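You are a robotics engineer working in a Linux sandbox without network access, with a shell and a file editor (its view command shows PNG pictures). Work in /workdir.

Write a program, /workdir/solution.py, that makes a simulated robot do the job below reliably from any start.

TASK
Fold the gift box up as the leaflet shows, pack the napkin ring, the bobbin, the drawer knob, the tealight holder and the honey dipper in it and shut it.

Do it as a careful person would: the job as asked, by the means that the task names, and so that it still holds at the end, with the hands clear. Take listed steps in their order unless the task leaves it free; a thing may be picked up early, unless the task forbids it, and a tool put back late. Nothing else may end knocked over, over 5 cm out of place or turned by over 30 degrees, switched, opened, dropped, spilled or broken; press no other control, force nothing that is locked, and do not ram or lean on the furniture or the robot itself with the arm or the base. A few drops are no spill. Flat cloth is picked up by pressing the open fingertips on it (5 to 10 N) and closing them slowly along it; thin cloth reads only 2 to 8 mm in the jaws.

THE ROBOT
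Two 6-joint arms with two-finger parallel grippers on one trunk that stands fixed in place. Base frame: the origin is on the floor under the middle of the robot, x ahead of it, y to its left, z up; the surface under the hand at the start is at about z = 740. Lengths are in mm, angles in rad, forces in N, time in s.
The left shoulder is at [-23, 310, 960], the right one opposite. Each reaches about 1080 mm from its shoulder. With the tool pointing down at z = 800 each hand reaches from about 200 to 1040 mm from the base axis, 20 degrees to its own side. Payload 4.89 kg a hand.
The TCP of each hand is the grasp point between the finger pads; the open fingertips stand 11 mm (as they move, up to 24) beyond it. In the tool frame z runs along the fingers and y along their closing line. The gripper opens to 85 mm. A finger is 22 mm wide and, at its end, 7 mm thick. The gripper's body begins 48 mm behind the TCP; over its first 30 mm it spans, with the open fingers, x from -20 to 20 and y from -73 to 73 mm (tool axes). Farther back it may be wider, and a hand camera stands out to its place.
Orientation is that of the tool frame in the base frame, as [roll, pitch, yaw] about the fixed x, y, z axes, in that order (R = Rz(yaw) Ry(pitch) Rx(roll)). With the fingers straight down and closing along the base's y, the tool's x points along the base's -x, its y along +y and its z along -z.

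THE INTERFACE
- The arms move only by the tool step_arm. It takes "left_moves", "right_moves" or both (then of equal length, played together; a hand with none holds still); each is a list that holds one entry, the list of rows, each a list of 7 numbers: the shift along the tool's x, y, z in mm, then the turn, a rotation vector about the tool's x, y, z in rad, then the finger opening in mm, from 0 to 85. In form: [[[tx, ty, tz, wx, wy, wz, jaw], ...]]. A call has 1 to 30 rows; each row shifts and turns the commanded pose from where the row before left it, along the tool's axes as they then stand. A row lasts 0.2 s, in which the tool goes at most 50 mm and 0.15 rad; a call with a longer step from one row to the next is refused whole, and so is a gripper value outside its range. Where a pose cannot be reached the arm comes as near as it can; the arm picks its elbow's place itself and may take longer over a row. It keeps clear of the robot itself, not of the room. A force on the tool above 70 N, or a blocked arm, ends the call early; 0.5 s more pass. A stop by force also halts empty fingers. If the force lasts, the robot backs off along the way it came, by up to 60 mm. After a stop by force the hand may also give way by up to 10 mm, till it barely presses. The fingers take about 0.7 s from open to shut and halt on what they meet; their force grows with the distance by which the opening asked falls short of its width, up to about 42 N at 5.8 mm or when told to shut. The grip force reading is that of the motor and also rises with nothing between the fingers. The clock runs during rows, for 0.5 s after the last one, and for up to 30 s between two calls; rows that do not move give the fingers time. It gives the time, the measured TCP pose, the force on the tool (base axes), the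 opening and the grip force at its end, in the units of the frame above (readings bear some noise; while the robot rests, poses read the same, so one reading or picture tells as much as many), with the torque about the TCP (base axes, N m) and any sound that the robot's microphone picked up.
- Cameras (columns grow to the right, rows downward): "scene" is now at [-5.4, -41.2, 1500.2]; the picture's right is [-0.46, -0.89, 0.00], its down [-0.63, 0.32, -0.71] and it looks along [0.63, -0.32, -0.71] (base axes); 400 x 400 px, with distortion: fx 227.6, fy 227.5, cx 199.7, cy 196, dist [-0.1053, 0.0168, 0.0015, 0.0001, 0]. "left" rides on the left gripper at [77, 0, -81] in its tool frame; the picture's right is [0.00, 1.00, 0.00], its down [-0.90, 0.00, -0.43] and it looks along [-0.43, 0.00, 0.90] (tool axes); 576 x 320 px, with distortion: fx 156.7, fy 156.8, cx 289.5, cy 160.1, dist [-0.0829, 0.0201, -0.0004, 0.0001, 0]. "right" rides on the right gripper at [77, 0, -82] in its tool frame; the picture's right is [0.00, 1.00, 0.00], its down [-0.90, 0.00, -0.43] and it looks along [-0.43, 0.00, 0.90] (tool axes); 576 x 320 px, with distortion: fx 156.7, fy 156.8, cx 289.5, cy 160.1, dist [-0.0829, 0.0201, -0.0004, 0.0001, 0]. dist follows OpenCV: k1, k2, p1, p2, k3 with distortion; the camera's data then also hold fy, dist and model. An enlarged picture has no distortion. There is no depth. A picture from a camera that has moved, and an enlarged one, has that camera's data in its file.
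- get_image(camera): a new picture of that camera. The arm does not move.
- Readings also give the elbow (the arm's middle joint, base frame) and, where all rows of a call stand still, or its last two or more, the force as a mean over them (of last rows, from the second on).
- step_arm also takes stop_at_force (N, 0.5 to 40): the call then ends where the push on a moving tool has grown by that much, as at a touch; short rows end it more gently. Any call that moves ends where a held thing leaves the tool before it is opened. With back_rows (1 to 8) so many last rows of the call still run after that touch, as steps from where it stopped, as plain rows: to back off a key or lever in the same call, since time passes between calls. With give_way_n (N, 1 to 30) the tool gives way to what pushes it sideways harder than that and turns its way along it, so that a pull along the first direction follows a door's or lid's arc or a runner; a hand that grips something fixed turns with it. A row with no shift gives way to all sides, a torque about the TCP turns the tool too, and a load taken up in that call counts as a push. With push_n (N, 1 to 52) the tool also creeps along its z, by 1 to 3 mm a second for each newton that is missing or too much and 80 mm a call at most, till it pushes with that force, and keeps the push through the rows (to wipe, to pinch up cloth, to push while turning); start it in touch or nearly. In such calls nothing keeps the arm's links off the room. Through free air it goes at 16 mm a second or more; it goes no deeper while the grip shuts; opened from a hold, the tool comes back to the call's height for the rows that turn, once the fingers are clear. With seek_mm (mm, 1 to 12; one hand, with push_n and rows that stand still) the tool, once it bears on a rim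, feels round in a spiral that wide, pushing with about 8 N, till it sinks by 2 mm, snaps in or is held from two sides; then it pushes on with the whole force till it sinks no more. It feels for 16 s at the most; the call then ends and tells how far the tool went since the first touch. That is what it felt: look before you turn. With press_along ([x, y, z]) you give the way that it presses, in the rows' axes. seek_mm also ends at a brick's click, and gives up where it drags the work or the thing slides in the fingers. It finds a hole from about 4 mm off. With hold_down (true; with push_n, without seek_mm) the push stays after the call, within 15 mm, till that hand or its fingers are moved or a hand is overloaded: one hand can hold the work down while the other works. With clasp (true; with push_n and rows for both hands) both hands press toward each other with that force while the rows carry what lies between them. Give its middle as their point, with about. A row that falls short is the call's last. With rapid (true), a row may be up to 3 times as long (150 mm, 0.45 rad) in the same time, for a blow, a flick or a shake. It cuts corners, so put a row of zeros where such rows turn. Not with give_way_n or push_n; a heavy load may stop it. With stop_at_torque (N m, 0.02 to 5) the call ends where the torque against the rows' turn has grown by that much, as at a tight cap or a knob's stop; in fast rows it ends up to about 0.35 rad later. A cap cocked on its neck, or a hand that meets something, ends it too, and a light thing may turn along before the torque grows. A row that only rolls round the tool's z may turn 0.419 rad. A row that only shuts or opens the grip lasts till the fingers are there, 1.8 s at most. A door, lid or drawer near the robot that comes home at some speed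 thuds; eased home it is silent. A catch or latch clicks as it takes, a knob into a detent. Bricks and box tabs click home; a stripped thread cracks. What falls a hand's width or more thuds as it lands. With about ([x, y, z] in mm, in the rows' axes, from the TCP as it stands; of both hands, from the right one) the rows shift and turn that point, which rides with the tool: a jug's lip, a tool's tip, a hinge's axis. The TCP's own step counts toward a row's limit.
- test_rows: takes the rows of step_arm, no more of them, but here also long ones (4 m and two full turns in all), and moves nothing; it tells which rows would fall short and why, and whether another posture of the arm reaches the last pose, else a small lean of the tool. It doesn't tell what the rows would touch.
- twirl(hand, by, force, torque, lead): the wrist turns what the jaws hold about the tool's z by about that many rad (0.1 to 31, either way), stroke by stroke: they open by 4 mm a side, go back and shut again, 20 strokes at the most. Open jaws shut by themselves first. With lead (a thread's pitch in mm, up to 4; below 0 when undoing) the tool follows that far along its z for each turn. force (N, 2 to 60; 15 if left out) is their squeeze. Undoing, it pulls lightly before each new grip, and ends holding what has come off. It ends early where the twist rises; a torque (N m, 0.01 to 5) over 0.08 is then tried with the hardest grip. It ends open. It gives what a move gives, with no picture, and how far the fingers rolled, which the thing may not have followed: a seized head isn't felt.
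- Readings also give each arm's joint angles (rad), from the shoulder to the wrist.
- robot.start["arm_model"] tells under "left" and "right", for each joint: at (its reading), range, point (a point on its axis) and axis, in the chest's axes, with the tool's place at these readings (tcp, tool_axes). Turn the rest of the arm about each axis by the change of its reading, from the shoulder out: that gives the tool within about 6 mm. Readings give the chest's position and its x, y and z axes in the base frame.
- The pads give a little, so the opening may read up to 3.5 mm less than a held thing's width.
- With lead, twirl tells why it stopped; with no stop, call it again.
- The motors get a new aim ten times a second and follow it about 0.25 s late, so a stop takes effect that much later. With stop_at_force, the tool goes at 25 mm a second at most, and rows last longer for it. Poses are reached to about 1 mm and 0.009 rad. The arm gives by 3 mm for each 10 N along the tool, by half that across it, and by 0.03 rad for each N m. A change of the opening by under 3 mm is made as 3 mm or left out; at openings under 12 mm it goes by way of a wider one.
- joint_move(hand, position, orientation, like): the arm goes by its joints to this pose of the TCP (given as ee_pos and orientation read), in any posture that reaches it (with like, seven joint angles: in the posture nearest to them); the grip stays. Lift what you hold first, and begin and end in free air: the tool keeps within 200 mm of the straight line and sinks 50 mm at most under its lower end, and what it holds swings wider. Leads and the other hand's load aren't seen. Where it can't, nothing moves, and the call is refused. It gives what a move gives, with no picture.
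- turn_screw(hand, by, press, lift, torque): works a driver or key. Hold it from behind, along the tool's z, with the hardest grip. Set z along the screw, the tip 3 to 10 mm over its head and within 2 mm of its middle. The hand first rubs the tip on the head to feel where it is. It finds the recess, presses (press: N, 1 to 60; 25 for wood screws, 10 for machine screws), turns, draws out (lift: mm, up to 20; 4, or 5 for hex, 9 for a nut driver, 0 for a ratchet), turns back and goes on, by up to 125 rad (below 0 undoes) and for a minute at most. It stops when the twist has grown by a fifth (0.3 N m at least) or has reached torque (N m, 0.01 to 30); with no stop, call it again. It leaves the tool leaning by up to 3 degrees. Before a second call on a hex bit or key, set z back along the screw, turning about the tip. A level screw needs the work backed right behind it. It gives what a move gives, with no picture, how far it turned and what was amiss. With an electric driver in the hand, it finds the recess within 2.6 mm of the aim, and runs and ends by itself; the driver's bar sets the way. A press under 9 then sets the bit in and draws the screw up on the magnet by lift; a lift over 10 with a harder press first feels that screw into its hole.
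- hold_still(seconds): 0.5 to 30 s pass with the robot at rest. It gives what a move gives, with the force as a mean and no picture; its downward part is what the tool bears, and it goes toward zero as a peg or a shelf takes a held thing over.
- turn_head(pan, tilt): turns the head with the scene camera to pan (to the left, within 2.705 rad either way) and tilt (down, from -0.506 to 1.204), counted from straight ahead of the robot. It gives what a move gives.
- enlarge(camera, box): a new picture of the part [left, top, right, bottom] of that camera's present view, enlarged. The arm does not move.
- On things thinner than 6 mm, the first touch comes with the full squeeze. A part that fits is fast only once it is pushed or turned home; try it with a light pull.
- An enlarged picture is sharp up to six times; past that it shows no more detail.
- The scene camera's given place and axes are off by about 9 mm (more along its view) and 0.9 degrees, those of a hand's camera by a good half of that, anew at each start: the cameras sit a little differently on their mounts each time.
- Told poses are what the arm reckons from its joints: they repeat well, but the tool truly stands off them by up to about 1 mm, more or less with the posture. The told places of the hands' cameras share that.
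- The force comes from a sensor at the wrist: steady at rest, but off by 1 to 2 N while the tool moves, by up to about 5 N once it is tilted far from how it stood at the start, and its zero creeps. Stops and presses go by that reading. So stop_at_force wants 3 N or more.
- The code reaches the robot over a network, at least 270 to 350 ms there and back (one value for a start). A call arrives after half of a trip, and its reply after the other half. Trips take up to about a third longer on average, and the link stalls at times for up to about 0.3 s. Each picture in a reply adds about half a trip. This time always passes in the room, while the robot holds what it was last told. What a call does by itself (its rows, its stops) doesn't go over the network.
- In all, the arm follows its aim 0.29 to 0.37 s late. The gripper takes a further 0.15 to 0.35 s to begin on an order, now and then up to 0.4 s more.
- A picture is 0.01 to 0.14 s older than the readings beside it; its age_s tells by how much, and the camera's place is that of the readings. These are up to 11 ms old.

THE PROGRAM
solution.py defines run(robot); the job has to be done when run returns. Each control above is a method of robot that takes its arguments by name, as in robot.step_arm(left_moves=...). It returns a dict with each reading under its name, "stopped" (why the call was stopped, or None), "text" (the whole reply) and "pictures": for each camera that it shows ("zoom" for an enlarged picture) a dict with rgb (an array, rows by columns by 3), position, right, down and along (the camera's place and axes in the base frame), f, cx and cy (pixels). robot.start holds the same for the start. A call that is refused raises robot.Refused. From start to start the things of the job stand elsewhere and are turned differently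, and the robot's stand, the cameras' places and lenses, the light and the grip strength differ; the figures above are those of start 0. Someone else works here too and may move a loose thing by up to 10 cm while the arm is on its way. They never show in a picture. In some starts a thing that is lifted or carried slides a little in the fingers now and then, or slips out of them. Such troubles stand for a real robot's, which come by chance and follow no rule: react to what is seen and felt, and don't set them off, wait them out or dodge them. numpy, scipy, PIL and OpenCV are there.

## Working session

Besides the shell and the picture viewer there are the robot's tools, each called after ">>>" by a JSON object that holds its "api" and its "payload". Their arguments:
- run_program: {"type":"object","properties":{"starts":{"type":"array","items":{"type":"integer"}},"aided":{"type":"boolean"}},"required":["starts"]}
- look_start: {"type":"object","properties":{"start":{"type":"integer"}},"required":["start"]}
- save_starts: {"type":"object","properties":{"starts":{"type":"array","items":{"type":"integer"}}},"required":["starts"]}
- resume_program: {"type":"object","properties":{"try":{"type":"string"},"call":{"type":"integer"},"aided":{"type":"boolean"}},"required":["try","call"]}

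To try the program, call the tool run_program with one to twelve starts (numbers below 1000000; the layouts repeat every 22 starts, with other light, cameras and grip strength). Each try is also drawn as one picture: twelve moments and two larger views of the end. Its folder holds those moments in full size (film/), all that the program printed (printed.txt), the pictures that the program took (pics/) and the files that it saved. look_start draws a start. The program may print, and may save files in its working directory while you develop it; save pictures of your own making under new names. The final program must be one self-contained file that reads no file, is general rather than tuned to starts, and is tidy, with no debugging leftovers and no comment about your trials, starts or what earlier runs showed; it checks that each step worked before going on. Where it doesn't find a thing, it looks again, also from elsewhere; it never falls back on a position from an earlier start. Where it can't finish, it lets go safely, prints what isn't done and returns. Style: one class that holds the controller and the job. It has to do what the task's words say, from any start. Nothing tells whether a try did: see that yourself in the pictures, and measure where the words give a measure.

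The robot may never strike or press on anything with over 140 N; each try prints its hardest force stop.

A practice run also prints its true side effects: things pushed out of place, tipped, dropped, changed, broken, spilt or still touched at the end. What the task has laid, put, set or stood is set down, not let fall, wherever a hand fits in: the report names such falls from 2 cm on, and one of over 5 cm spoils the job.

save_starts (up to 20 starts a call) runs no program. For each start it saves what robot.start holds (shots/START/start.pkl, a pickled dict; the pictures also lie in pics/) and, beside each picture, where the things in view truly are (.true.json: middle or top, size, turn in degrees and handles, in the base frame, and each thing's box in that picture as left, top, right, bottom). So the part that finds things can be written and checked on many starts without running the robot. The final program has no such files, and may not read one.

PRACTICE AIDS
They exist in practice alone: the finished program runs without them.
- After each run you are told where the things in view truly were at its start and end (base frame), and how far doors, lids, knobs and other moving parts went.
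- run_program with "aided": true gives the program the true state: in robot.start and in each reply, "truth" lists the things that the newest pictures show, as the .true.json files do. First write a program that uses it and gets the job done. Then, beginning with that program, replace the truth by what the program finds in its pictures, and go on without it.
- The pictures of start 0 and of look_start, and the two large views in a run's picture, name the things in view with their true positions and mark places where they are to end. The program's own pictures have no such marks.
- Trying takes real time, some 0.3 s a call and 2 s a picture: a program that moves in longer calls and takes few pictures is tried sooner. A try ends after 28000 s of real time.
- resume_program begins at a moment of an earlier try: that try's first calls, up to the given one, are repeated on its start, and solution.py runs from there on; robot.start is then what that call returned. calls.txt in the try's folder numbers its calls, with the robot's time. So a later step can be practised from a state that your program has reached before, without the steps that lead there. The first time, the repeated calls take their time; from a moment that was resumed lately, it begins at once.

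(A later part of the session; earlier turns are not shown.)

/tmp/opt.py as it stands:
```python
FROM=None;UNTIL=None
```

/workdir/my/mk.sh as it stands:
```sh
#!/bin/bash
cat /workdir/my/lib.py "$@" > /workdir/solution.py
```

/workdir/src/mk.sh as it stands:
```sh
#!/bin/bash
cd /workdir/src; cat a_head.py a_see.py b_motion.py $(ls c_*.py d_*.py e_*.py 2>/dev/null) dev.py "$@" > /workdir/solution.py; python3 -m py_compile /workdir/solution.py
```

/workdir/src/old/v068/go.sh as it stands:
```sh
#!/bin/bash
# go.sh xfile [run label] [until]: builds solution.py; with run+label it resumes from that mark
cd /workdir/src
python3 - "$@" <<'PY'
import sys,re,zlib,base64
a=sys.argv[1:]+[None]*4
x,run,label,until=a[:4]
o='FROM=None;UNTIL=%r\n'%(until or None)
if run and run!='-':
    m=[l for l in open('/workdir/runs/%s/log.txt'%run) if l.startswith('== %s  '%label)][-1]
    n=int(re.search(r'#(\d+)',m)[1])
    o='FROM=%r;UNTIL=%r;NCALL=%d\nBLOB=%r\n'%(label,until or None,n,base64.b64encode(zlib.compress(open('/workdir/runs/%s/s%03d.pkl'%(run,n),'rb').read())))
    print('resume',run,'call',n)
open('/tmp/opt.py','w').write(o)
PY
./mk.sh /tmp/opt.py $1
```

```bash
cd /workdir/src; ls; wc -l *.py; cat go.sh
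```

```text
a_head.py
a_see.py
b_motion.py
c_eyes.py
c_fold.py
d_move.py
dev.py
e_job.py
ed.py
go.sh
mk.sh
mock.py
old
x25.py
x26.py
x27.py
   323 a_head.py
   247 a_see.py
   340 b_motion.py
   221 c_eyes.py
   290 c_fold.py
   304 d_move.py
    73 dev.py
    92 e_job.py
     4 ed.py
    28 mock.py
     6 x25.py
    25 x26.py
    18 x27.py
  1971 total
#!/bin/bash
# go.sh xfile [run,run.. label] [until]: builds solution.py; with runs+label it resumes from that mark
cd /workdir/src
python3 - "$@" <<'PY'
import sys,re,zlib,base64
a=sys.argv[1:]+[None]*4
x,runs,label,until=a[:4]
o='FROM=None;UNTIL=%r\n'%(until or None)
if runs and runs!='-':
    o='FROM=%r;UNTIL=%r;BLOBS=[]\n'%(label,until or None)
    for run in runs.split(','):
        run,*at=run.split('#')
        m=[l for l in open('/workdir/runs/%s/log.txt'%run) if l.startswith('== ') and ('  #%s '%at[0] in l if at else l.startswith('== %s  '%label))][-1]
        n=int(re.search(r'#(\d+)',m)[1]); t=int(re.search(r't=(\d+)',m)[1])
        o+='BLOBS.append((%d,%d,%r,%r))\n'%(t,n,m[3:].split('  ')[0],base64.b64encode(zlib.compress(open('/workdir/runs/%s/s%03d.pkl'%(run,n),'rb').read())))
        print('resume',run,'call',n,'t',t)
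open('/tmp/opt.py','w').write(o)
PY
./mk.sh /tmp/opt.py $1
```

```bash
cd /workdir/src; cat a_head.py; cat a_see.py
```

```text
"""Folds a mailer box from its flat blank, packs five wooden things in it and shuts it.

Lengths are in mm. The box's frame has its origin under the middle of the base, x toward the right
side (away from the robot), y toward the lid and z up. A pose is (TCP, tool axes, opening).
"""
import contextlib
import functools
import itertools
import re

import cv2
import numpy as np
from scipy.optimize import linear_sum_assignment
from scipy.spatial.transform import Rotation

HANDS = ("left", "right")
OTHER = {"left": "right", "right": "left"}
SIDE = {"left": -1, "right": 1}
X, Y, UP = np.eye(3)
JOINT_LOW = np.array([-2.967, -1.658, 0.035, -1.152, 0.3, -3.054])
JOINT_HIGH = np.array([2.967, 1.955, 2.77, 4.765, 2.85, 3.054])
TIP = 23.8      # from the TCP to the end of the shut fingers
CARD = 3.0
TABLE = 740.0
CAMERA, SIGHT = np.array([77, 0, -81]), np.array([-0.1, 0, 0.995])    # a hand's camera and the middle of its clear view
FRAMING = {"left": [60, 0, 516, 253], "right": [60, 0, 516, 253], "scene": [20, 20, 380, 380]}
# The views of the flat blank for each hand: where along it, from how far, which way, and the way of the picture's width.
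SURVEY = ((90, 400, (0, 0, -1), (0, 1, 0)), (-120, 330, (0, 0, -1), (0, -1, 0)), (100, 230, (0.5, 0, -1), (0, -1, 0)))
# Where to look for the things: from the workplace inward and along the table's edge.
SEARCH = ((100, -330), (0, 0), (220, -330), (0, -450), (0, 330), (250, 0), (-100, -330))


def mirrored(outline):
    return [(-x, y) for x, y in outline]


def symmetric(half):
    return half + mirrored(half)[::-1]


# The blank: for each panel its parent, a point of its crease, the way it lies from there, and its outline.
FRONT_EAR = [(100.2, -98), (100.2, -158.3), (132.6, -158.3), (142.7, -139), (142.7, -98)]
BACK_EAR = [(100.2, 98), (100.2, 154), (132.6, 154), (142.7, 134.5), (142.7, 98)]
WALL = [(96.5, -98), (144.6, -98), (144.6, 98), (96.5, 98)]
WING = [(92, 156), (107, 162.5), (121, 177), (132.2, 199.5), (132.2, 321.5), (92, 336.5)]
PANELS = {
    "base": (None, (0, 101.7), (0, -1), symmetric([(96.5, -101.7), (96.5, 101.7)])),
    "right side": ("base", (96.5, 0), (1, 0), WALL),
    "left side": ("base", (-96.5, 0), (-1, 0), mirrored(WALL)),
    "right front ear": ("right side", (120, -98), (0, -1), FRONT_EAR),
    "left front ear": ("left side", (-120, -98), (0, -1), mirrored(FRONT_EAR)),
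    "right back ear": ("right side", (120, 98), (0, 1), BACK_EAR),
    "left back ear": ("left side", (-120, 98), (0, 1), mirrored(BACK_EAR)),
    "front wall": ("base", (0, -101.7), (0, -1), symmetric([(96.5, -101.7), (96.5, -149.5)])),
    "wall top": ("front wall", (0, -149.5), (0, -1), symmetric([(93.5, -149.5), (93.5, -156.2)])),
    "inner wall": ("wall top", (0, -156.2), (0, -1), symmetric([(93.5, -156.2), (91.4, -202.8)])),
    "back wall": ("base", (0, 101.7), (0, 1), symmetric([(96.5, 101.7), (96.5, 149.6)])),
    "lid": ("back wall", (0, 149.6), (0, 1), symmetric([(92, 149.6), (92, 342.6)])),
    "right lid wing": ("lid", (92, 250), (1, 0), WING),
    "left lid wing": ("lid", (-92, 250), (-1, 0), mirrored(WING)),
    "lid flap": ("lid", (0, 342.6), (0, 1), symmetric([(87, 342.6), (76.5, 383)])),
}
# The folds in their order: how far each is bent, for how many seconds, and the least angle at which it has to come to rest.
FOLDS = {"right side": (176, 10, 82), "left side": (176, 10, 82), "right front ear": (145, 0, 55), "left front ear": (145, 0, 55),
         "right back ear": (162, 0, 55), "left back ear": (162, 0, 55), "front wall": (140, 4, 82), "back wall": (94, 3, 27),
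         "right lid wing": (180, 1, 90), "lid flap": (135, 0, 52), "left lid wing": (180, 1, 90)}
# The things to pack, in that order: length, width, brightness and warmth of colour, and the place for each in the box.
THINGS = {"honey dipper": (123, 23, 310, 0.19), "tealight holder": (55, 55, 350, 0.18), "napkin ring": (44, 44, 235, 0.26),
          "bobbin": (33, 33, 450, 0.11), "drawer knob": (34, 34, 215, 0.12)}
SLOTS = {"honey dipper": (0, 64), "tealight holder": (-42, 10), "napkin ring": (42, 12), "bobbin": (-28, -46), "drawer knob": (36, -44)}
# Pivots along the blank, each with the point of its right edge to push on while that is flat and once it is raised.
SWINGS = {286: ((142.7, -120), (102, -75)), 360: ((144.6, -60), (102, -60)), -100: ((132.2, 300), (97, 300))}
# Where the holding hand may press, by the part of the box.
BASE_SPOTS = list(itertools.product((-50, -20, 20, 50), (-70, -25, 25, 70)))
REAR_SPOTS = list(itertools.product((-40, 0, 40), (20, 50, 75)))
FRONT_SPOTS = list(itertools.product((-40, 0, 40), (-45, -15)))
LID_SPOTS = list(itertools.product((-50, -20, 20, 50), (185, 225, 265, 305)))


class Trouble(Exception):
    """A step could not be done."""


class Astray(Trouble):
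    """The box does not seem to be where it was."""


class OutOfReach(Trouble):
    """A hand fell short of its place."""


def unit(v):
    v = np.asarray(v, float)
    return v / np.linalg.norm(v, axis=-1, keepdims=True)


def sin(degrees):
    return np.sin(np.radians(degrees))


def cos(degrees):
    return np.cos(np.radians(degrees))


def level(heading):
    return np.array([cos(heading), sin(heading), 0])


def heading_of(v):
    return np.degrees(np.arctan2(v[1], v[0]))


def wrapped(degrees):
    return (degrees + 180) % 360 - 180


def turn(axis, degrees):
    return Rotation.from_rotvec(np.asarray(axis, float) * np.radians(degrees)).as_matrix()


def tool_axes(z, x=None, y=None):
    """Tool axes with the fingers along z, and x or y as near as can be to the one given."""
    z = unit(z)
    x = unit(np.cross(y, z)) if x is None else unit(x - z * (x @ z))
    return np.column_stack([x, np.cross(z, x), z])


def leaning(heading, tilt, spin=0):
    """Tool axes for a hand that leans toward a heading; at spin 0 its camera is on top."""
    toward = level(heading)
    return tool_axes(-cos(tilt) * UP - sin(tilt) * toward, x=sin(tilt) * UP - cos(tilt) * toward) @ turn(UP, spin)


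def tip_length(jaw):
    return np.interp(jaw, [0, 20, 40, 60, 72, 85], [TIP, 24.1, 22.7, 18.9, 15.5, 10.8])


def touching(point, axes, way=-UP):
    """The pose in which the shut fingers' foremost edge, seen along way, is at the point."""
    corner = axes @ (np.clip(5 * way @ axes, -1, 1) * [11, 7, 0] + [0, 0, TIP])
    return point - corner, axes, 0


def contact(pose):
    """Where shut fingers in this pose touch a level face."""
    return 2 * pose[0] - touching(pose[0], pose[1])[0]


def shifted(pose, shift):
    return (pose[0] + shift, *pose[1:])


def hover(pose, height=75):
    """The pose lifted until the fingertips are that high over the table."""
    place, axes, jaw = pose
    tip = place[2] + tip_length(jaw) * axes[2, 2] - 11 * abs(axes[2, 0]) - (7 + jaw / 2) * abs(axes[2, 1])
    return shifted(pose, max(0, height - tip) * UP)


def with_lid(pose, angle):
    """A pose over the flat lid, moved along with the point under it as the lid rises by that angle."""
    return shifted(pose, max(0, contact(pose)[1] - 101.7) * (sin(angle) * UP + (cos(angle) - 1) * Y))


def crease_of(name, folds=None, along=0):
    """A point of a panel's crease, the way the panel lies when unfolded and the way it folds to."""
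    parent, point, way, _ = PANELS[name]
    rotation, shift = panel_frames(folds or {})[parent]
    point = np.array([*point + along * np.abs(way[::-1]), CARD / 2])
    return rotation @ point + shift, rotation @ [*way, 0], rotation @ UP


def pushing(crease, radius, angles, axes):
    """Poses in which shut fingers bear on a panel's outer face as it stands at these angles."""
    point, out, up = crease
    normals = [cos(a) * up - sin(a) * out for a in angles]
    return [touching(point + radius * (cos(a) * out + sin(a) * up) - CARD / 2 * normal, axes, normal)
            for a, normal in zip(angles, normals)]


def beside(crease, axes, far, high):
    """The pose of upright shut fingers whose inner lower edge is so far out from a crease and so high."""
    return crease[0] + crease[1] * (far + 11) + UP * (high + TIP), axes, 0


def astride(crease, way, far, high, lean, jaw):
    """The pose in which the outer fingertip is so far out from the front wall's crease and so high."""
    point, out, _ = crease
    across, along = UP * sin(lean) - out * cos(lean), -out * sin(lean) - UP * cos(lean)
    return point + out * far + UP * high + across * jaw / 2 - along * tip_length(jaw), tool_axes(along, y=way * across), jaw


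def nipping(crease, way, inside, high, lean):
    """The pose in which the outer finger holds the front wall upright and the inner fingertip is at that place."""
    jaw = (inside + 1) / cos(lean) if lean > 0 else (inside + 1) * cos(lean) + (high - 48.5) * sin(lean)
    return astride(crease, way, jaw * cos(lean) - inside, high - jaw * sin(lean), lean, jaw)


def rolled(crease, way, angle):
    """The nipping pose in which the inner wall is rolled over by that angle."""
    inside, high = 6.7 + 36 * sin(angle) - 1.5 * cos(angle), 48.5 + 36 * cos(angle) + 1.5 * sin(angle)
    return nipping(crease, way, inside, high, np.interp(angle, [70, 150], [40, -10]))


def between(start, poses, step):
    """The poses with others between them, so that no row is longer than step."""
    path = []
    for pose in poses:
        twist = Rotation.from_matrix(start[1].T @ pose[1]).as_rotvec()
        rows = max(1, int(np.ceil(max(np.linalg.norm(pose[0] - start[0]) / step, np.linalg.norm(twist) / 0.14))))
        for k in np.arange(1, rows + 1) / rows:
            path.append((start[0] + k * (pose[0] - start[0]), start[1] @ Rotation.from_rotvec(k * twist).as_matrix(), pose[2]))
        start = pose
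    return path


def panel_frames(folds):
    """For each panel the turn and shift that take it from the flat blank to its place in the box's frame."""
    frames = {None: (np.eye(3), np.zeros(3))}
    for name, (parent, crease, way, _) in PANELS.items():
        rotation, shift = frames[parent]
        own = turn([way[1], -way[0], 0], folds.get(name, 0))
        crease = np.array([*crease, CARD / 2])
        frames[name] = rotation @ own, shift + rotation @ (crease - own @ crease)
    return frames


def outline_of(name, frames, height=CARD / 2):
    rotation, shift = frames[name]
    return np.array([(x, y, height) for x, y in PANELS[name][3]]) @ rotation.T + shift


def shoulder(hand):
    return np.array([60.0, -420.0 * SIDE[hand], 960.0])


def joints_for(hand, poses):
    """Joint angles with the elbow up for each pose; NaN where it is out of reach."""
    side = SIDE[hand]
    place, axes = np.array([p[0] for p in poses]), np.array([p[1] for p in poses])
    along = axes[:, :, 2]
    wrist = place - 242 * along - shoulder(hand)
    with np.errstate(invalid="ignore"):
        pan = np.arctan2(wrist[:, 1], wrist[:, 0]) - np.arcsin(134 * side / np.hypot(wrist[:, 0], wrist[:, 1]))
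        out = np.outer(np.cos(pan), X) + np.outer(np.sin(pan), Y)
        across = np.cross(UP, out)
        link = unit(np.cross(along, across))
        far, high = ((wrist - 100 * link) * out).sum(1), (wrist - 100 * link)[:, 2]
        elbow = np.arccos((far ** 2 + high ** 2 - 425 ** 2 - 392 ** 2) / (2 * 425 * 392))
    lift = np.arctan2(far, high) - np.arctan2(392 * np.sin(elbow), 425 + 392 * np.cos(elbow))
    pitch = (lift + elbow + np.arctan2(link[:, 2], (link * out).sum(1)) + 1.3) % (2 * np.pi) - 1.3
    yaw = np.arccos(np.clip(side * (along * across).sum(1), -1, 1))
    roll = side * np.arctan2((link * axes[:, :, 1]).sum(1), -(link * axes[:, :, 0]).sum(1))
    return np.column_stack([side * pan, lift, elbow, pitch, yaw, roll])


RADII = np.array([60, 50, 55, 38, 40, 40, 40, 40, 27, 24, 19, 16, 16, 11, 11], float)
SLACK = np.repeat([10, -8], [5, 10])    # added to the radii against a moving panel, which may swing wider than planned
FINGERS = 13    # where the fingers begin among an arm's capsules


def arm_shape(hand, q, jaw=0):
    """TCP, tool axes and the ends of the capsules that enclose the arm, for each row of joint angles."""
    side, q = SIDE[hand], np.atleast_2d(q)[:, :, None]
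    out = np.cos(side * q[:, 0]) * X + np.sin(side * q[:, 0]) * Y
    across = side * np.cross(UP, out)
    upper, fore = (np.sin(a) * out + np.cos(a) * UP for a in (q[:, 1], q[:, 1] + q[:, 2]))
    pitch = q[:, 3] - q[:, 1] - q[:, 2]
    link = np.cos(pitch) * out + np.sin(pitch) * UP
    z = np.cos(q[:, 4]) * across + np.sin(q[:, 4]) * (np.sin(pitch) * out - np.cos(pitch) * UP)
    x = side * np.cross(link, z) * np.sin(q[:, 5]) - link * np.cos(q[:, 5])
    y = np.cross(z, x)
    root = shoulder(hand) + 138 * across
    elbow = root - 131 * across + 425 * upper
    first = elbow + 392 * fore
    second = first + 127 * across
    wrist = second + 100 * link
    tcp = wrist + 242 * z
    half, tip = np.reshape(jaw, (-1, 1)) / 2, np.reshape(tip_length(jaw), (-1, 1))

    def at(a, b, c):
        return tcp + a * x + b * y + c * z
    ends = [(root - 100 * across, root + 20 * across), (root, root + 400 * upper),
            (elbow + 20 * across, elbow + 140 * across), (elbow, first), (first - 20 * across, second),
            (second - 10 * link, wrist + 10 * link), (wrist - 20 * z, wrist + 100 * z),
            (at(0, 0, -142), at(0, 0, -88)), (at(45, 0, -108), at(81, 0, -99)),
            (at(-38, -12, -106), at(-38, 12, -106)), (at(0, -47, -66), at(0, 47, -66))]
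    ends += [(at(0, k * (half + 14), tip - 47), at(0, k * (48 + half / 4), -62)) for k in (-1, 1)]
    ends += [(at(0, k * (half + 1), tip - 10), at(0, k * (half + 6), tip - 40)) for k in (-1, 1)]
    return tcp, np.stack([x, y, z], -1), np.array(ends).transpose(2, 0, 1, 3)


def gaps(ends, radii, others, other_radii):
    """Least gap between two sets of capsules, (..., n, 2, 3) and (..., m, 2, 3)."""
    a, b = ends[..., :, None, :, :], others[..., None, :, :, :]
    u, v, w = a[..., 1, :] - a[..., 0, :], b[..., 1, :] - b[..., 0, :], a[..., 0, :] - b[..., 0, :]
    uu, vv, uv, uw, vw = (np.einsum("...i,...i", p, q) for p, q in ((u, u), (v, v), (u, v), (u, w), (v, w)))
    s = np.clip((uv * vw - uw * vv) / (uu * vv - uv * uv + 1e-3), 0, 1)
    t = np.clip((uv * s + vw) / (vv + 1e-6), 0, 1)
    s = np.clip((uv * t - uw) / (uu + 1e-6), 0, 1)
    apart = np.linalg.norm(w + u * s[..., None] - v * t[..., None], axis=-1)
    return (apart - radii[:, None] - other_radii).min((-1, -2))




def joint_course(hand, stops):
    """Joint angles, row by row, through joint-space stops, easing in and out of each leg."""
    rows = []
    for a, b in zip(stops, stops[1:]):
        tcp, axes, _ = arm_shape(hand, np.linspace(a, b, 9))
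        twist = Rotation.from_matrix(axes[:-1].transpose(0, 2, 1) @ axes[1:]).magnitude().max()
        span = 8 * max(np.linalg.norm(np.diff(tcp, axis=0), axis=1).max() / 100, twist / 0.42)
        count = int(np.ceil(max(1.25 * span, np.sqrt(4 * span), 1)))
        speed = np.minimum(1, 5 * np.minimum(np.arange(count) + 0.5, np.arange(count)[::-1] + 0.5) / count)
        rows += list(a + np.outer(np.cumsum(speed) / speed.sum(), b - a))
    return np.array(rows)


LOOKING = [leaning(*angles) for angles in itertools.product(range(0, 360, 30), (0, 15, 30, 45, 60), range(0, 360, 45))]
HOLDING = [leaning(*angles) for angles in itertools.product(range(0, 360, 20), (25, 35, 45), (0, 35, -35, 90, -90, 180))]


AROUND = unit([p for p in itertools.product((-1, 0, 1), repeat=3) if any(p)])


def camera_pose(view, mount):
    return view["place"] + view["axes"] @ mount[:3], view["axes"] @ Rotation.from_rotvec(mount[3:]).as_matrix()


def project(view, mount, points):
    """Columns and rows at which points show in a picture."""
    place, axes = camera_pose(view, mount)
    local = (points - place) @ axes
    return view["f"] * local[..., :2] / np.maximum(local[..., 2:], 5) + view["centre"]


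def sample(image, pixels, border=0):
    pixels = np.clip(pixels, -1e4, 1e4).astype(np.float32)
    return cv2.remap(image, pixels[..., 0], pixels[..., 1], cv2.INTER_LINEAR, borderValue=border)


def shadow(view, mount, solids, scale=1):
    """The part of a picture that convex solids, given by their corners, cover."""
    place, axes = camera_pose(view, mount)
    mask = np.zeros(np.multiply(view["rgb"].shape[:2], scale), np.uint8)
    for corners in solids:
        corners = corners[(corners - place) @ axes[:, 2] > 12]
        if len(corners) > 2:
            pixels = (project(view, mount, corners) + 0.5) * scale - 0.5
            cv2.fillConvexPoly(mask, cv2.convexHull(np.round(8 * pixels).astype(np.int32)), 1, shift=3)
    return mask


def warmth(rgb):
    """How far toward the brown of card and wood each pixel's colour lies; the table and the floor are at or below 0."""
    return (rgb[..., 0] - rgb[..., 2]) / (rgb.sum(-1) + 30)


def panel_solids(frames):
    return [np.vstack([outline_of(name, frames, z) for z in (0, CARD)]) for name in PANELS]


@functools.cache
def rim_points():
    """Points along the edges of both faces of each panel: its index, the point, and a point just further on."""
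    rows = []
    for index, (*_, outline) in enumerate(PANELS.values()):
        for (a, b), z in itertools.product(zip(np.array(outline), np.roll(outline, 1, 0)), (0, CARD)):
            count = int(np.linalg.norm(b - a) / 4)
            for k in (np.arange(count) + 0.5) / max(count, 1):
                rows.append([index, *(a + k * (b - a)), z, *(a + k * (b - a) + unit(b - a)), z])
    rows = np.array(rows)
    return rows[:, 0].astype(int), rows[:, 1:4], rows[:, 4:]


def placed(frames, panels, points):
    rotations, shifts = (np.array([frames[name][k] for name in PANELS])[panels] for k in (0, 1))
    return np.einsum("nij,nj->ni", rotations, points) + shifts


def match_outline(view, mount, frames, reach):
    """Pairs points on the box's outline with the card's edge, sought up to reach pixels off.

    Returns their indices among the rim points, outward normals and edge pixels, and how many points were sought.
    """
    panels, points, further = rim_points()
    pixels = project(view, mount, placed(frames, panels, points))
    along = project(view, mount, placed(frames, panels, further)) - pixels
    normals = unit(along[:, ::-1] * [1, -1] + 1e-9)
    cover = shadow(view, mount, panel_solids(frames), 3)

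    def covered(offsets):
        return sample(cover, 3 * (pixels[:, None] + normals[:, None] * np.reshape(offsets, (-1, 1))) + 1, 1) > 0
    normals[covered([1.5])[:, 0]] *= -1
    keep = ~covered([0.6, 1.5, 3, 5]).any(1) & covered([-0.8, -1.5]).all(1) & (np.linalg.norm(along, axis=1) > 0.15)
    keep &= sample(view["clear"], pixels[:, None] + normals[:, None] * np.c_[[-3, 0, 3]]).all(1)
    index, pixels, normals = np.flatnonzero(keep), pixels[keep], normals[keep]
    if not len(index):
        return index, normals, pixels, 0
    steps = np.arange(-reach - 2, reach + 2.1, 0.5)
    lines = pixels[:, None] + normals[:, None] * steps[:, None]
    colours, clear = sample(view["rgb"], lines), sample(view["clear"], lines)
    brown, warm = colours[..., 0] - colours[..., 2], warmth(colours)
    fall = brown[:, 2:-6] - brown[:, 6:-2]
    valid = (warm[:, :-8] - warm[:, 8:] > 0.07) & (warm[:, :-8] > 0.08) & (warm[:, 8:] < 0.09) & (clear[:, :-8] & clear[:, 8:] > 0)
    steps = steps[4:-4]
    peak = np.where(valid, fall * (1.3 - np.abs(steps) / reach), 0).argmax(1)
    near = np.abs(np.arange(len(steps)) - peak[:, None]) <= 4
    weights = np.maximum(fall - 0.5 * (fall * near).max(1, keepdims=True), 0) * near
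    found = valid.any(1) & (weights.sum(1) > 0)
    offsets = (weights[found] @ steps) / weights[found].sum(1)
    return index[found], normals[found], pixels[found] + normals[found] * offsets[:, None], len(index)


CELL = 4.0
GRID = np.stack(np.meshgrid(np.arange(0, 1500, CELL), np.arange(-1100, 1100, CELL), indexing="ij"), -1)


def cell_of(points):
    """Column and row of level places on maps of the table."""
    return (np.asarray(points)[..., 1::-1] - GRID[0, 0, ::-1]) / CELL


def overhead(view, mount, height):
    """A picture laid onto the level plane at that height: its colours, and where the robot is not in the way."""
    points = np.dstack([GRID, np.full(GRID.shape[:2], height)])
    pixels = project(view, mount, points)
    colours = sample(view["rgb"], pixels)
    steep = np.linalg.norm(GRID - view["place"][:2], axis=-1) < 2.2 * (view["place"][2] - height)
    return colours, (sample(view["clear"], pixels) > 0) & (colours.sum(-1) > 110) & steep


def footprint(folds, origin, axes, eye=None):
    """The cells of the table that the box covers, from above or as seen from eye."""
    mask = np.zeros(GRID.shape[:2], np.uint8)
    for corners in panel_solids(panel_frames(folds)):
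        corners = corners @ axes.T + origin
        if eye is not None:
            corners = eye + (corners - eye) * (eye[2] - origin[2]) / np.maximum(eye[2] - corners[:, 2:], 50)
        cv2.fillConvexPoly(mask, cv2.convexHull(np.round(cell_of(corners)).astype(np.int32)), 1)
    return mask


def disc(radius):
    return cv2.getStructuringElement(cv2.MORPH_ELLIPSE, (2 * int(radius / CELL) + 1,) * 2)


def distance_from(mask):
    return CELL * cv2.distanceTransform((mask == 0).astype(np.uint8), cv2.DIST_L2, 5)


def search_box(views, mounts, folds, origin, headings):
    """Where the box, thought to be near origin, fits the pictures best: the share that agrees, origin and heading."""
    votes = []
    for view in views:
        colours, seen = overhead(view, mounts[view["camera"]], origin[2])
        votes.append(np.pad(np.clip((warmth(colours) - 0.07) * 25, -1, 1) * seen, 120))
    column, row = np.round(cell_of(origin)).astype(int)
    best = (-np.inf,)
    for heading in headings:
        scores, total = 0, 0
        for view, vote in zip(views, votes):
            shape = np.pad(footprint(folds, origin, turn(UP, heading), view["place"]), 120)[row:row + 241, column:column + 241]
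            stencil = np.where(shape, 1.0, -1.0 * (distance_from(shape) < 40)).astype(np.float32)
            scores, total = scores + cv2.matchTemplate(vote, stencil, cv2.TM_CCORR), total + np.abs(stencil).sum()
        best = max(best, (scores.max() / total, heading, *np.unravel_index(scores.argmax(), scores.shape)))
    return best[0], np.r_[GRID[best[2:]], origin[2]], best[1]


def bare_table(maps, near):
    """For each map how much each cell looks like the table's top, from 0 to 1, its colour taken around near."""
    looks = []
    for colours, seen in maps:
        weight = cv2.GaussianBlur(seen.astype(np.float32), (0, 0), 1.2)
        tint = cv2.GaussianBlur(warmth(colours) * seen, (0, 0), 1.2) / np.maximum(weight, 0.01)
        around = tint[near & seen & (tint < 0.06)]
        if len(around) > 300:
            looks.append(np.where(weight > 0.9, np.clip(1 - (tint - np.percentile(around, 30)) / 0.04, 0, 1), np.nan))
    return np.array(looks)


def strongest_edge(looks, skip, headings):
    """The straight line along which the table most clearly begins: its inward normal and offset."""
    slopes = np.stack(np.gradient(looks, axis=(1, 2)), -1)
    slopes = np.nansum(slopes, 0) / np.maximum(np.isfinite(slopes).sum(0), 1)
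    strong = (np.linalg.norm(slopes, axis=-1) > 0.06) & ~skip
    best = (0,)
    for heading in headings:
        normal = np.array([cos(heading), sin(heading)])
        votes = np.bincount(np.round(GRID[strong] @ normal / 2 + 1000).astype(int), slopes[strong] @ normal)
        votes = np.convolve(votes, [1, 2, 3, 4, 3, 2, 1], "same")
        best = max(best, (votes.max(), heading, 2.0 * (votes.argmax() - 1000)))
    return np.array([cos(best[1]), sin(best[1]), 0]), best[2]


def smoothed(values, weights, sigma):
    weights = weights.astype(np.float32)
    return cv2.GaussianBlur(values * weights, (0, 0), sigma) / np.maximum(cv2.GaussianBlur(weights, (0, 0), sigma), 1e-4)


def outlined(view, floor):
    """The pixels within sharp outlines on the box's floor, where the walls' shade makes colour a poor guide."""
    slope = np.hypot(*np.gradient(cv2.GaussianBlur(np.log(view["rgb"] + 15), (0, 0), 1), axis=(0, 1))).max(-1)
    edges = cv2.morphologyEx((slope > 0.04) * floor, cv2.MORPH_CLOSE, np.ones((3, 3)))
    filled = cv2.drawContours(0 * edges, cv2.findContours(edges, cv2.RETR_EXTERNAL, cv2.CHAIN_APPROX_NONE)[0], -1, 1, -1)
    return cv2.erode(filled, np.ones((5, 5))) > 0


def wood_in(view, mount, frames):
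    """The pixels of a picture that show wood rather than the table or the card, and those where wood could show."""
    tint, light, solids = warmth(view["rgb"]), view["rgb"].sum(-1), panel_solids(frames)
    card, raised = shadow(view, mount, solids), [solid for solid in solids if np.ptp(solid[:, 2]) > 15]
    clear = (view["clear"] > 0) & (cv2.dilate(shadow(view, mount, raised), np.ones((7, 7))) == 0)
    inner = (cv2.erode(card, np.ones((7, 7))) > 0) & clear & (light > 110)
    bare = cv2.dilate(card, np.ones((7, 7))) == 0
    wood = tint > np.percentile(tint[(view["clear"] > 0) & (light > 110)], 10) + 0.09
    if raised:
        floor = shadow(view, mount, [solids[0].mean(0) + 0.91 * (solids[0] - solids[0].mean(0))]) * clear
        wood = wood & bare | outlined(view, floor)
    elif inner.sum() > 200:
        plain = inner & (np.abs(tint - np.median(tint[inner])) < 0.025)
        for _ in range(2):
            usual = smoothed(light, plain, 14)
            plain &= light < 1.12 * usual
        wood &= bare | (tint > np.median(tint[inner]) + 0.04) | (light > 1.17 * usual) | (light < 0.45 * usual)
    return wood.astype(np.uint8), clear.astype(np.uint8)


def wooden_things(views, mounts, frames, height, area, known):
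    """What shows as wood at that height in an area of the table, apart from known capsules: place, size and colour of each."""
    corner, size = GRID[area].min(0) - 40, np.ptp(GRID[area], axis=0) + 80
    grid = corner + np.stack(np.meshgrid(np.arange(0, size[0], 1.5), np.arange(0, size[1], 1.5), indexing="ij"), -1)
    points = np.dstack([grid, np.full(grid.shape[:2], height)])
    votes, seen, colours = 0, 0, 0
    for view in views:
        mount = mounts[view["camera"]]
        pixels, sight = project(view, mount, points), points - view["place"]
        wood, clear = wood_in(view, mount, frames)
        weight = sample(clear, pixels) * unit(sight)[..., 2] ** 2 / np.linalg.norm(sight, axis=-1)
        wood = cv2.morphologyEx(wood, cv2.MORPH_CLOSE, np.ones((3, 3)))
        votes, seen = votes + weight * sample(wood.astype(np.float32), pixels), seen + weight
        colours = colours + weight[..., None] * sample(view["rgb"], pixels)
    mask, allowed = (votes > 0.6 * seen).astype(np.uint8), sample(area.astype(np.uint8), cell_of(grid))
    for ends, radius in known:
        cv2.line(mask, *np.round((ends[:, :2] - corner) / 1.5).astype(int)[:, ::-1].tolist(), 0, int(2 * (radius + 5) / 1.5))
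    cut = cv2.dilate((seen == 0).astype(np.uint8), np.ones((5, 5)))
    mask = cv2.morphologyEx(mask, cv2.MORPH_OPEN, cv2.getStructuringElement(cv2.MORPH_ELLIPSE, (3, 3)))
    patches = []
    for contour in cv2.findContours(mask, cv2.RETR_EXTERNAL, cv2.CHAIN_APPROX_NONE)[0]:
        rows, columns = contour[:, 0, 1], contour[:, 0, 0]
        centre, sides, angle = cv2.minAreaRect(grid[rows, columns].astype(np.float32))
        if 24 < max(sides) < 150 and 12 < min(sides) < 75 and allowed[rows, columns].mean() > 0.8 and cut[rows, columns].mean() < 0.1:
            inside = cv2.drawContours(np.zeros_like(mask), [contour], -1, 1, -1) > 0
            patches.append({"centre": np.r_[centre, height], "length": max(sides) + 1.5, "width": min(sides) + 1.5,
                            "heading": angle + 90 * (sides[1] > sides[0]), "colour": np.median(colours[inside] / seen[inside, None], 0)})
    return patches


def unlikeness(name, patch):
    """How much a patch differs from a thing in size and colour; under 1 is a good likeness."""
    length, width, light, tint = THINGS[name]
    return np.linalg.norm([(patch["length"] - length - 7) / 16, (patch["width"] - width - 2) / 12,
                           np.log(patch["colour"].sum() / light) / 0.5, (warmth(patch["colour"]) - tint) / 0.12])


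def capsule_of(name, centre, heading):
    """The ends and radius of a capsule around a thing, in the frame of its centre."""
    length, width = THINGS[name][:2]
    return centre + np.outer([-0.5, 0.5], (length - width) * level(heading)), width / 2
```

```bash
cd /workdir/src; cat b_motion.py
```

```text
class GiftBoxJob:
    """The controller of both arms, what it knows of the table, and the job."""

    def __init__(self, robot):
        self.robot = robot
        self.reading = robot.start
        self.origin, self.axes = TABLE * UP, np.eye(3)
        self.folds = dict.fromkeys(PANELS, 0.0)
        self.aim = {hand: self.base_pose(hand) for hand in HANDS}
        self.holder, self.loads = None, {}    # the hand that presses the box down; capsules, in tool axes, around what hands carry
        self.mounts = {camera: np.zeros(6) for camera in (*HANDS, "scene")}
        self.edge, self.top, self.clutter = None, None, None
        self.things = {}
        self.clicks = 0
        self.settled, self.trusting = None, False
        self.rocked = False    # whether the base may be up in the air, after the lid was held flat
        self.whim, self.dice = 0, np.random.default_rng(0)    # after a failure the choice of postures is varied

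    # ----- readings and moves -----

    def to_base(self, pose):
        return self.origin + self.axes @ pose[0], self.axes @ pose[1], pose[2]

    def to_box(self, pose):
        return (pose[0] - self.origin) @ self.axes, self.axes.T @ pose[1], pose[2]

    def relocate(self, origin, axes):
        """Takes this as the box's place, and moves the things that lie in it along."""
        inside = {name: self.thing(name) for name in self.things if self.is_inside(name)}
        self.origin, self.axes = origin, axes
        for name, place in inside.items():
            self.note_thing(name, *place)

    def base_pose(self, hand):
        axes = Rotation.from_euler("xyz", self.reading[hand + "_orientation"]).as_matrix()
        return np.array(self.reading[hand + "_ee_pos"]), axes, float(np.clip(self.reading[hand + "_opening"], 0, 85))

    def pose(self, hand):
        return self.to_box(self.base_pose(hand))

    def aimed(self, hand):
        return self.to_box(self.aim[hand])

    def force(self, hand):
        return self.reading[hand + "_wrist_force"] @ self.axes

    def joints(self, hand, poses=None):
        return joints_for(hand, [self.to_base(pose) for pose in poses or [self.pose(hand)]])

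    def resync(self, hand):
        self.aim[hand] = (*self.base_pose(hand)[:2], self.aim[hand][2])

    def call(self, control, **arguments):
        reply = getattr(self.robot, control)(**arguments)
        if "left_ee_pos" in reply:
            self.reading = reply
            for hand in HANDS:    # rows are relative, so the aim must follow a hand that is off its course without a load
                if np.linalg.norm(self.base_pose(hand)[0] - self.aim[hand][0]) > 6 > np.linalg.norm(self.force(hand)):
                    if hand != self.holder and 'push_n' not in arguments and not reply.get('stopped'): self.S('ADRIFT %s %s' % (hand, self.pose(hand)[0] - self.aimed(hand)[0]))
                    self.resync(hand)
        self.clicks += reply["text"].count("click")
        return reply

    def play(self, paths, **options):
        """Sends one row for each pose of each hand's path; returns why the robot stopped, if it did."""
        length = max(map(len, paths.values()))
        paths = {hand: path + path[-1:] * (length - len(path)) for hand, path in paths.items()}
        if self.holder in paths:
            self.holder = None
        first = 0
        while first < length:
            moves = {}
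            for hand, path in paths.items():
                rows = []
                for pose in map(self.to_base, path[first:first + 30]):
                    place, axes, _ = self.aim[hand]
                    twist = Rotation.from_matrix(axes.T @ pose[1]).as_rotvec()
                    rows.append([float(v) for v in (*(pose[0] - place) @ axes, *twist, pose[2])])
                    self.aim[hand] = pose
                moves[hand + "_moves"] = [rows]
            reply = self.call("step_arm", **moves, **options)
            stop = reply["stopped"] or ""
            short = re.search(r"row (\d+): [^;]*; short by ([\d.]+) mm and ([\d.]+) rad", reply["text"])
            if not stop and not short:
                first += 30
                continue
            for hand in paths:
                self.resync(hand)
            if "passed its limit" in stop or "blocked" in stop:
                raise Trouble("a hand ran into something")
            if short and (float(short[2]) > 15 or float(short[3]) > 0.12):
                raise OutOfReach("a hand could not reach its place")
            if "left the tool" in stop and not options.get("rapid"):
                first += int(re.search(r"row (\d+)", stop)[1]) - 1
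            elif short and "force" not in stop:
                first = 1 + min(range(first + int(short[1]) - 1, min(first + 30, length)),
                                key=lambda k: sum(np.linalg.norm(path[k][0] - self.pose(hand)[0]) for hand, path in paths.items()))
            else:
                return stop
            for hand, path in paths.items():
                lead = between(self.aimed(hand), path[first:first + 1], 12)[:-1]
                if lead:
                    self.play({hand: lead})
        return None

    def stroke(self, hand, *legs, **options):
        """Moves a hand along legs, each the longest row and then the poses to go through."""
        path = [self.aimed(hand)]
        for step, *poses in legs:
            path += between(path[-1], poses, step)
        return self.play({hand: path[1:]}, **options)

    # ----- keeping clear -----

    def slope(self):
        """The angle at which the open lid stands, seen from the back wall's crease."""
        return self.folds["back wall"] + 0.75 * self.folds["lid"]

    def lid_held_flat(self):
        """The folds while a hand presses the lid to the table, which rocks the base up."""
        return {"base": self.slope(), "back wall": self.slope(), "lid": 0}

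    def obstacles(self, *states, without=None):
        """Capsules around the things and along the edges of raised panels, as they stand or in other states of the folds."""
        ends = [np.zeros((2, 3))]
        for state in states or [{}] + [self.lid_held_flat()] * self.rocked:
            frames = panel_frames({**self.folds, **state})
            for name in PANELS:
                corners = outline_of(name, frames)
                if corners[:, 2].max() > 8:
                    corners = corners @ self.axes.T + self.origin
                    ends += list(np.stack([corners, np.roll(corners, 1, 0)], 1))
                    if name == "lid":
                        ends += [corners[[0, 2]], corners[[1, 3]]]
        capsules = [(edge, 2) for edge in np.unique(np.round(ends), axis=0)]
        capsules += [capsule_of(name, *place) for name, place in self.things.items() if name != without]
        return np.array([c[0] for c in capsules]), np.array([c[1] for c in capsules])

    def room(self, q, ends, obstacles=None):
        """How far each posture stays from joint stops, the arm itself, its stand, the table and what is on it."""
        high = ends[..., 2] - self.origin[2]
        stand = np.maximum(ends[..., 0] - 160, ends[..., 2] - 797) - RADII[:, None]
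        table = high if self.edge is None else np.clip(self.edge[1] - 10 - ends @ self.edge[0], high, high + 25)
        rooms = [400 * np.minimum(q - JOINT_LOW, JOINT_HIGH - q).min(1), 100 * q[:, 2] ** 2 - 3,
                 stand[:, 3:].min((1, 2)), (table - RADII[:, None])[:, :FINGERS - 2].min((1, 2)),
                 gaps(ends[:, 6:11], RADII[6:11], ends[:, [0, 1, 3]], RADII[[0, 1, 3]])]
        if self.clutter is not None:
            away = sample(self.clutter, cell_of(np.nan_to_num(ends)).reshape(len(q), -1, 2), 500).reshape(high.shape)
            rooms.append((np.maximum(0.87 * away + 0.5 * np.maximum(high - 30, 0), high - 330) - RADII[:, None]).min((1, 2)))
        if obstacles is not None:
            rooms.append(gaps(ends[:, 1:], RADII[1:], *obstacles))
        return np.nan_to_num(np.min(rooms, 0), nan=-99)

    def postures(self, hand, poses, obstacles=None):
        """Joint angles, shape and room of an arm for each pose."""
        q = self.joints(hand, poses)
        shapes = arm_shape(hand, q, [pose[2] for pose in poses])[2]
        return q, shapes, self.room(q, shapes, obstacles)

    def workable(self, hand, ways, obstacles=None):
        """For each way (a list of poses) that a hand can follow: its index, shapes, room and the travel to its start."""
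        if not ways:
            return []
        found, now = [], self.joints(hand)[0]
        q, shapes, rooms = self.postures(hand, [pose for way in ways for pose in way], obstacles)
        for index, rows in enumerate(np.split(np.arange(len(q)), np.cumsum([len(way) for way in ways])[:-1])):
            if rooms[rows].min() > 0 and np.abs(np.diff(q[rows], axis=0)).max(initial=0) < 2:
                effort = np.abs(q[rows[0]] - now).max() + self.whim * self.dice.random()
                found.append((index, shapes[rows], rooms[rows].min(), effort))
        return found

    def choose(self, ways, costs):
        """The hand and the way of working alone that leave the most room for the least cost and travel."""
        scores, obstacles = [], self.obstacles()
        for hand in HANDS:
            clear = {index: room for index, _, room, _ in self.workable(hand, [way[:2] for way in ways], obstacles)}
            scores += [(min(room, clear[index], 24) - effort - costs[index], hand, index)
                       for index, _, room, effort in self.workable(hand, ways) if index in clear]
        if not scores:
            raise Trouble("neither hand can work there")
        return max(scores)[1:]

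    def is_free(self, courses, standing, jaws, obstacles, margin=34):
        """Whether the hands can follow these courses at the same time while the rest stand as given."""
        length = max(map(len, courses.values()))
        shapes, least = {}, []
        for hand in HANDS:
            q = np.vstack([standing[hand], *courses.get(hand, [])])
            q = np.column_stack([np.interp(np.arange(0, length + 0.1, 1 / 3), range(len(q)), c) for c in q.T])
            tcp, axes, shapes[hand] = arm_shape(hand, q, jaws[hand])
            if hand in courses:
                rooms = [self.room(q, shapes[hand], obstacles), shapes[hand][:, FINGERS:, 0, 2].min(1) - TABLE - 45]
                if hand in self.loads:
                    ends, radius = self.loads[hand]
                    ends = tcp[:, None] + ends @ axes.transpose(0, 2, 1)
                    rooms += [ends[..., 2].min(1) - radius - TABLE - 45, gaps(ends[:, None], np.array([radius + 6]), *obstacles)]
                least.append((np.min(rooms, 0), min(14, 0.7 * margin)))
        least.append((gaps(shapes["left"], RADII, shapes["right"], RADII), margin))
        return all(room.min() >= min(wanted, room[0] - 2, room[-1] - 2) for room, wanted in least)

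    def route(self, hand, standing, goal, jaws, obstacles, margin):
        """A free course for one hand: straight, by way of one other posture, or backing off at both ends."""
        start = standing[hand]
        middle = (start + goal) / 2
        ways = [[start, goal]]
        detours = [np.array([pan, -back, 0.3 * back, -0.7 * back, 0, 0]) for back in (0.2, 0.45, 0.8) for pan in (0, -0.3, -0.7, 0.3)]
        ways += [[start, np.r_[(middle + detour)[:5], blend[5]], goal] for detour in detours for blend in (middle, start, goal)]
        backs = [np.array([pan, -back, 1.6 * back, 0.6 * back, 0, 0]) for back in (0.15, 0.4) for pan in (0, -0.25)] + detours[:4]
        ways += [way for back in backs for way in ([start, goal + back, goal], [start, start + back, goal], [start, start + back, goal + back, goal])]
        for way in ways:
            course = joint_course(hand, way)
            if self.is_free({hand: course}, standing, jaws, obstacles, margin):
                return course
        return None

    def resting(self, hand):
        """A pose high on the hand's own side, out of the other hand's way."""
        return self.to_box((np.array([400, -560.0 * SIDE[hand], 1130]), tool_axes(-UP, y=Y), self.aim[hand][2]))

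    def travel(self, goals):
        """Takes hands through free air to their goal poses, together where they can."""
        if self.holder in goals:
            self.let_go()
        obstacles = self.obstacles()
        jaws = {hand: max(self.aim[hand][2], goals.get(hand, self.aim[hand])[2]) for hand in HANDS}
        start = {hand: self.joints(hand)[0] for hand in HANDS}
        ends = {hand: self.joints(hand, [pose])[0] for hand, pose in goals.items()}
        if any(np.isnan(q).any() for q in ends.values()):
            raise Trouble("a place is out of reach")
        stages = [{hand: joint_course(hand, [start[hand], q]) for hand, q in ends.items()}]
        if not self.is_free(stages[0], start, jaws, obstacles) or self.meet({**start, **ends}, jaws):
            orders = [[(hand, ends[hand]) for hand in order] for order in itertools.permutations(ends)]
            for hand in HANDS:
                if hand != self.holder and OTHER[hand] in ends:
                    aside = (hand, self.joints(hand, [self.resting(hand)])[0])
                    orders.append([aside, (OTHER[hand], ends[OTHER[hand]])] + [(hand, ends.get(hand))] * (hand in ends))
            for margin, order in itertools.product((34, 12), orders):
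                standing, stages = dict(start), []
                for hand, q in order:
                    course = self.route(hand, standing, q, jaws, obstacles, margin)
                    standing[hand] = q
                    if course is None or self.meet(standing, jaws):
                        break
                    stages.append({hand: course})
                else:
                    break
            else:
                raise Trouble("there is no free way for the arms")
        for stage in stages:
            paths = {}
            for hand, course in stage.items():
                tcp, axes, _ = arm_shape(hand, np.vstack([course, course[-1]]))
                paths[hand] = [self.to_box((*pose, goals.get(hand, self.aim[hand])[2])) for pose in zip(tcp, axes)]
            stop = self.play(paths, rapid=True)
            if stop:
                raise Trouble("a move was stopped: " + stop)
            for hand in stage:
                if np.linalg.norm(self.base_pose(hand)[0] - self.aim[hand][0]) > 2:
                    self.S('TRAVELOFF %s %s' % (hand, self.pose(hand)[0] - self.aimed(hand)[0]))
                    self.resync(hand)

    @staticmethod
    def meet(standing, jaws):
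        left, right = (arm_shape(hand, standing[hand], jaws[hand])[2] for hand in HANDS)
        return gaps(left, RADII, right, RADII)[0] < 0

    # ----- one hand holds, the other works -----

    def clear_of(self, pose):
        """The pose lifted clear of the box's walls and, beyond them, of the sloping lid."""
        return hover(pose, 85 + np.clip(contact(pose)[1] - 101.7, 0, 280) * sin(min(self.slope(), 40)))

    def let_go(self):
        """Lifts the hands that are down at the box, the holding one last."""
        for hand in sorted(HANDS, key=lambda hand: hand == self.holder):
            if self.clear_of(self.pose(hand))[0][2] > self.pose(hand)[0][2] + 15:
                self.resync(hand)
                pose = self.aimed(hand)
                with contextlib.suppress(OutOfReach):
                    self.stroke(hand, (30, with_lid(hover(pose, 85), self.slope()) if hand == self.holder else self.clear_of(pose)))
                self.resync(hand)

    def lower(self, hand, *poses):
        """Takes a hand down gently through poses in which it should touch nothing."""
        if self.stroke(hand, (5, *poses), stop_at_force=8):
            raise Trouble("something is in a hand's way")

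    def press(self, hand, force):
        """Has a hand press down and go on pressing."""
        along = [float(v) for v in -UP @ self.aim[hand][1]]
        for _ in range(3):
            self.play({hand: [self.aimed(hand)] * 4}, push_n=force, hold_down=True, press_along=along)
            self.resync(hand)
            self.holder = hand
            if self.force(hand)[2] > 0.5 * force - 3:
                return
        raise Trouble("the holding hand found nothing to press on")

    def plan(self, ways, costs, spots, sweeps):
        """Chooses a hand, a way for it to work (a list of poses) and a pose for the other hand to hold the box in."""
        best, obstacles = (0, None), self.obstacles(*sweeps)
        holds = [touching(np.array([*spot, CARD]), axes) for spot in spots for axes in HOLDING]
        for hand in HANDS:
            works, other = self.workable(hand, ways), OTHER[hand]
            q, shape, room = self.postures(other, holds)
            _, above, room_above = self.postures(other, [with_lid(hover(pose, 85), self.slope()) for pose in holds])
            keep = np.flatnonzero(np.minimum(room, room_above) > 0)
            if not works or not len(keep):
                continue
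            room = np.min([room[keep], room_above[keep], gaps(shape[keep], RADII + SLACK, *obstacles), gaps(above[keep], RADII, *self.obstacles())], 0)
            effort = np.abs(q[keep] - self.joints(other)).max(1) + self.whim * self.dice.random(len(keep))
            for index, work, work_room, work_effort in works:
                worth = 100 - effort - work_effort - costs[index]
                hopeful = np.flatnonzero((room > 0) & (worth + np.minimum(room, min(work_room, 24)) > best[0] + 0.5))
                if not len(hopeful):
                    continue
                apart = np.minimum(gaps(shape[keep[hopeful], None], RADII + np.maximum(SLACK, 0), work[None], RADII + np.maximum(SLACK, 0)).min(1),
                                   gaps(above[keep[hopeful]], RADII, work[:1], RADII))
                least = np.minimum(np.minimum(room[hopeful], apart - 6), min(work_room, 24))
                score = np.where(least > 0, worth[hopeful] + least, 0)
                if score.max() > best[0]:
                    best = (score.max(), (hand, index, holds[keep[hopeful[score.argmax()]]]))
                    self.note = least[score.argmax()]
        if best[1] is None:
            raise Trouble("the two hands find no room to work together")
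        return best[1]

    def set_up(self, way, options, spots, force, sweeps=(), cost=lambda option: 0):
        """Puts one hand down on the box and the other at the start of way(option); returns that hand and option."""
        ways = [way(option) for option in options]
        hand, index, hold = self.plan(ways, [cost(option) for option in options], spots, sweeps)
        self.travel({hand: ways[index][0], OTHER[hand]: with_lid(hover(hold, 85), self.slope())})
        self.check_place()
        self.rocked = spots is LID_SPOTS
        self.lower(OTHER[hand], *[with_lid(shifted(hold, 5 * UP), angle) for angle in np.linspace(self.slope(), 0, 4)])
        self.press(OTHER[hand], force)
        self.S('held')
        return hand, options[index]
```

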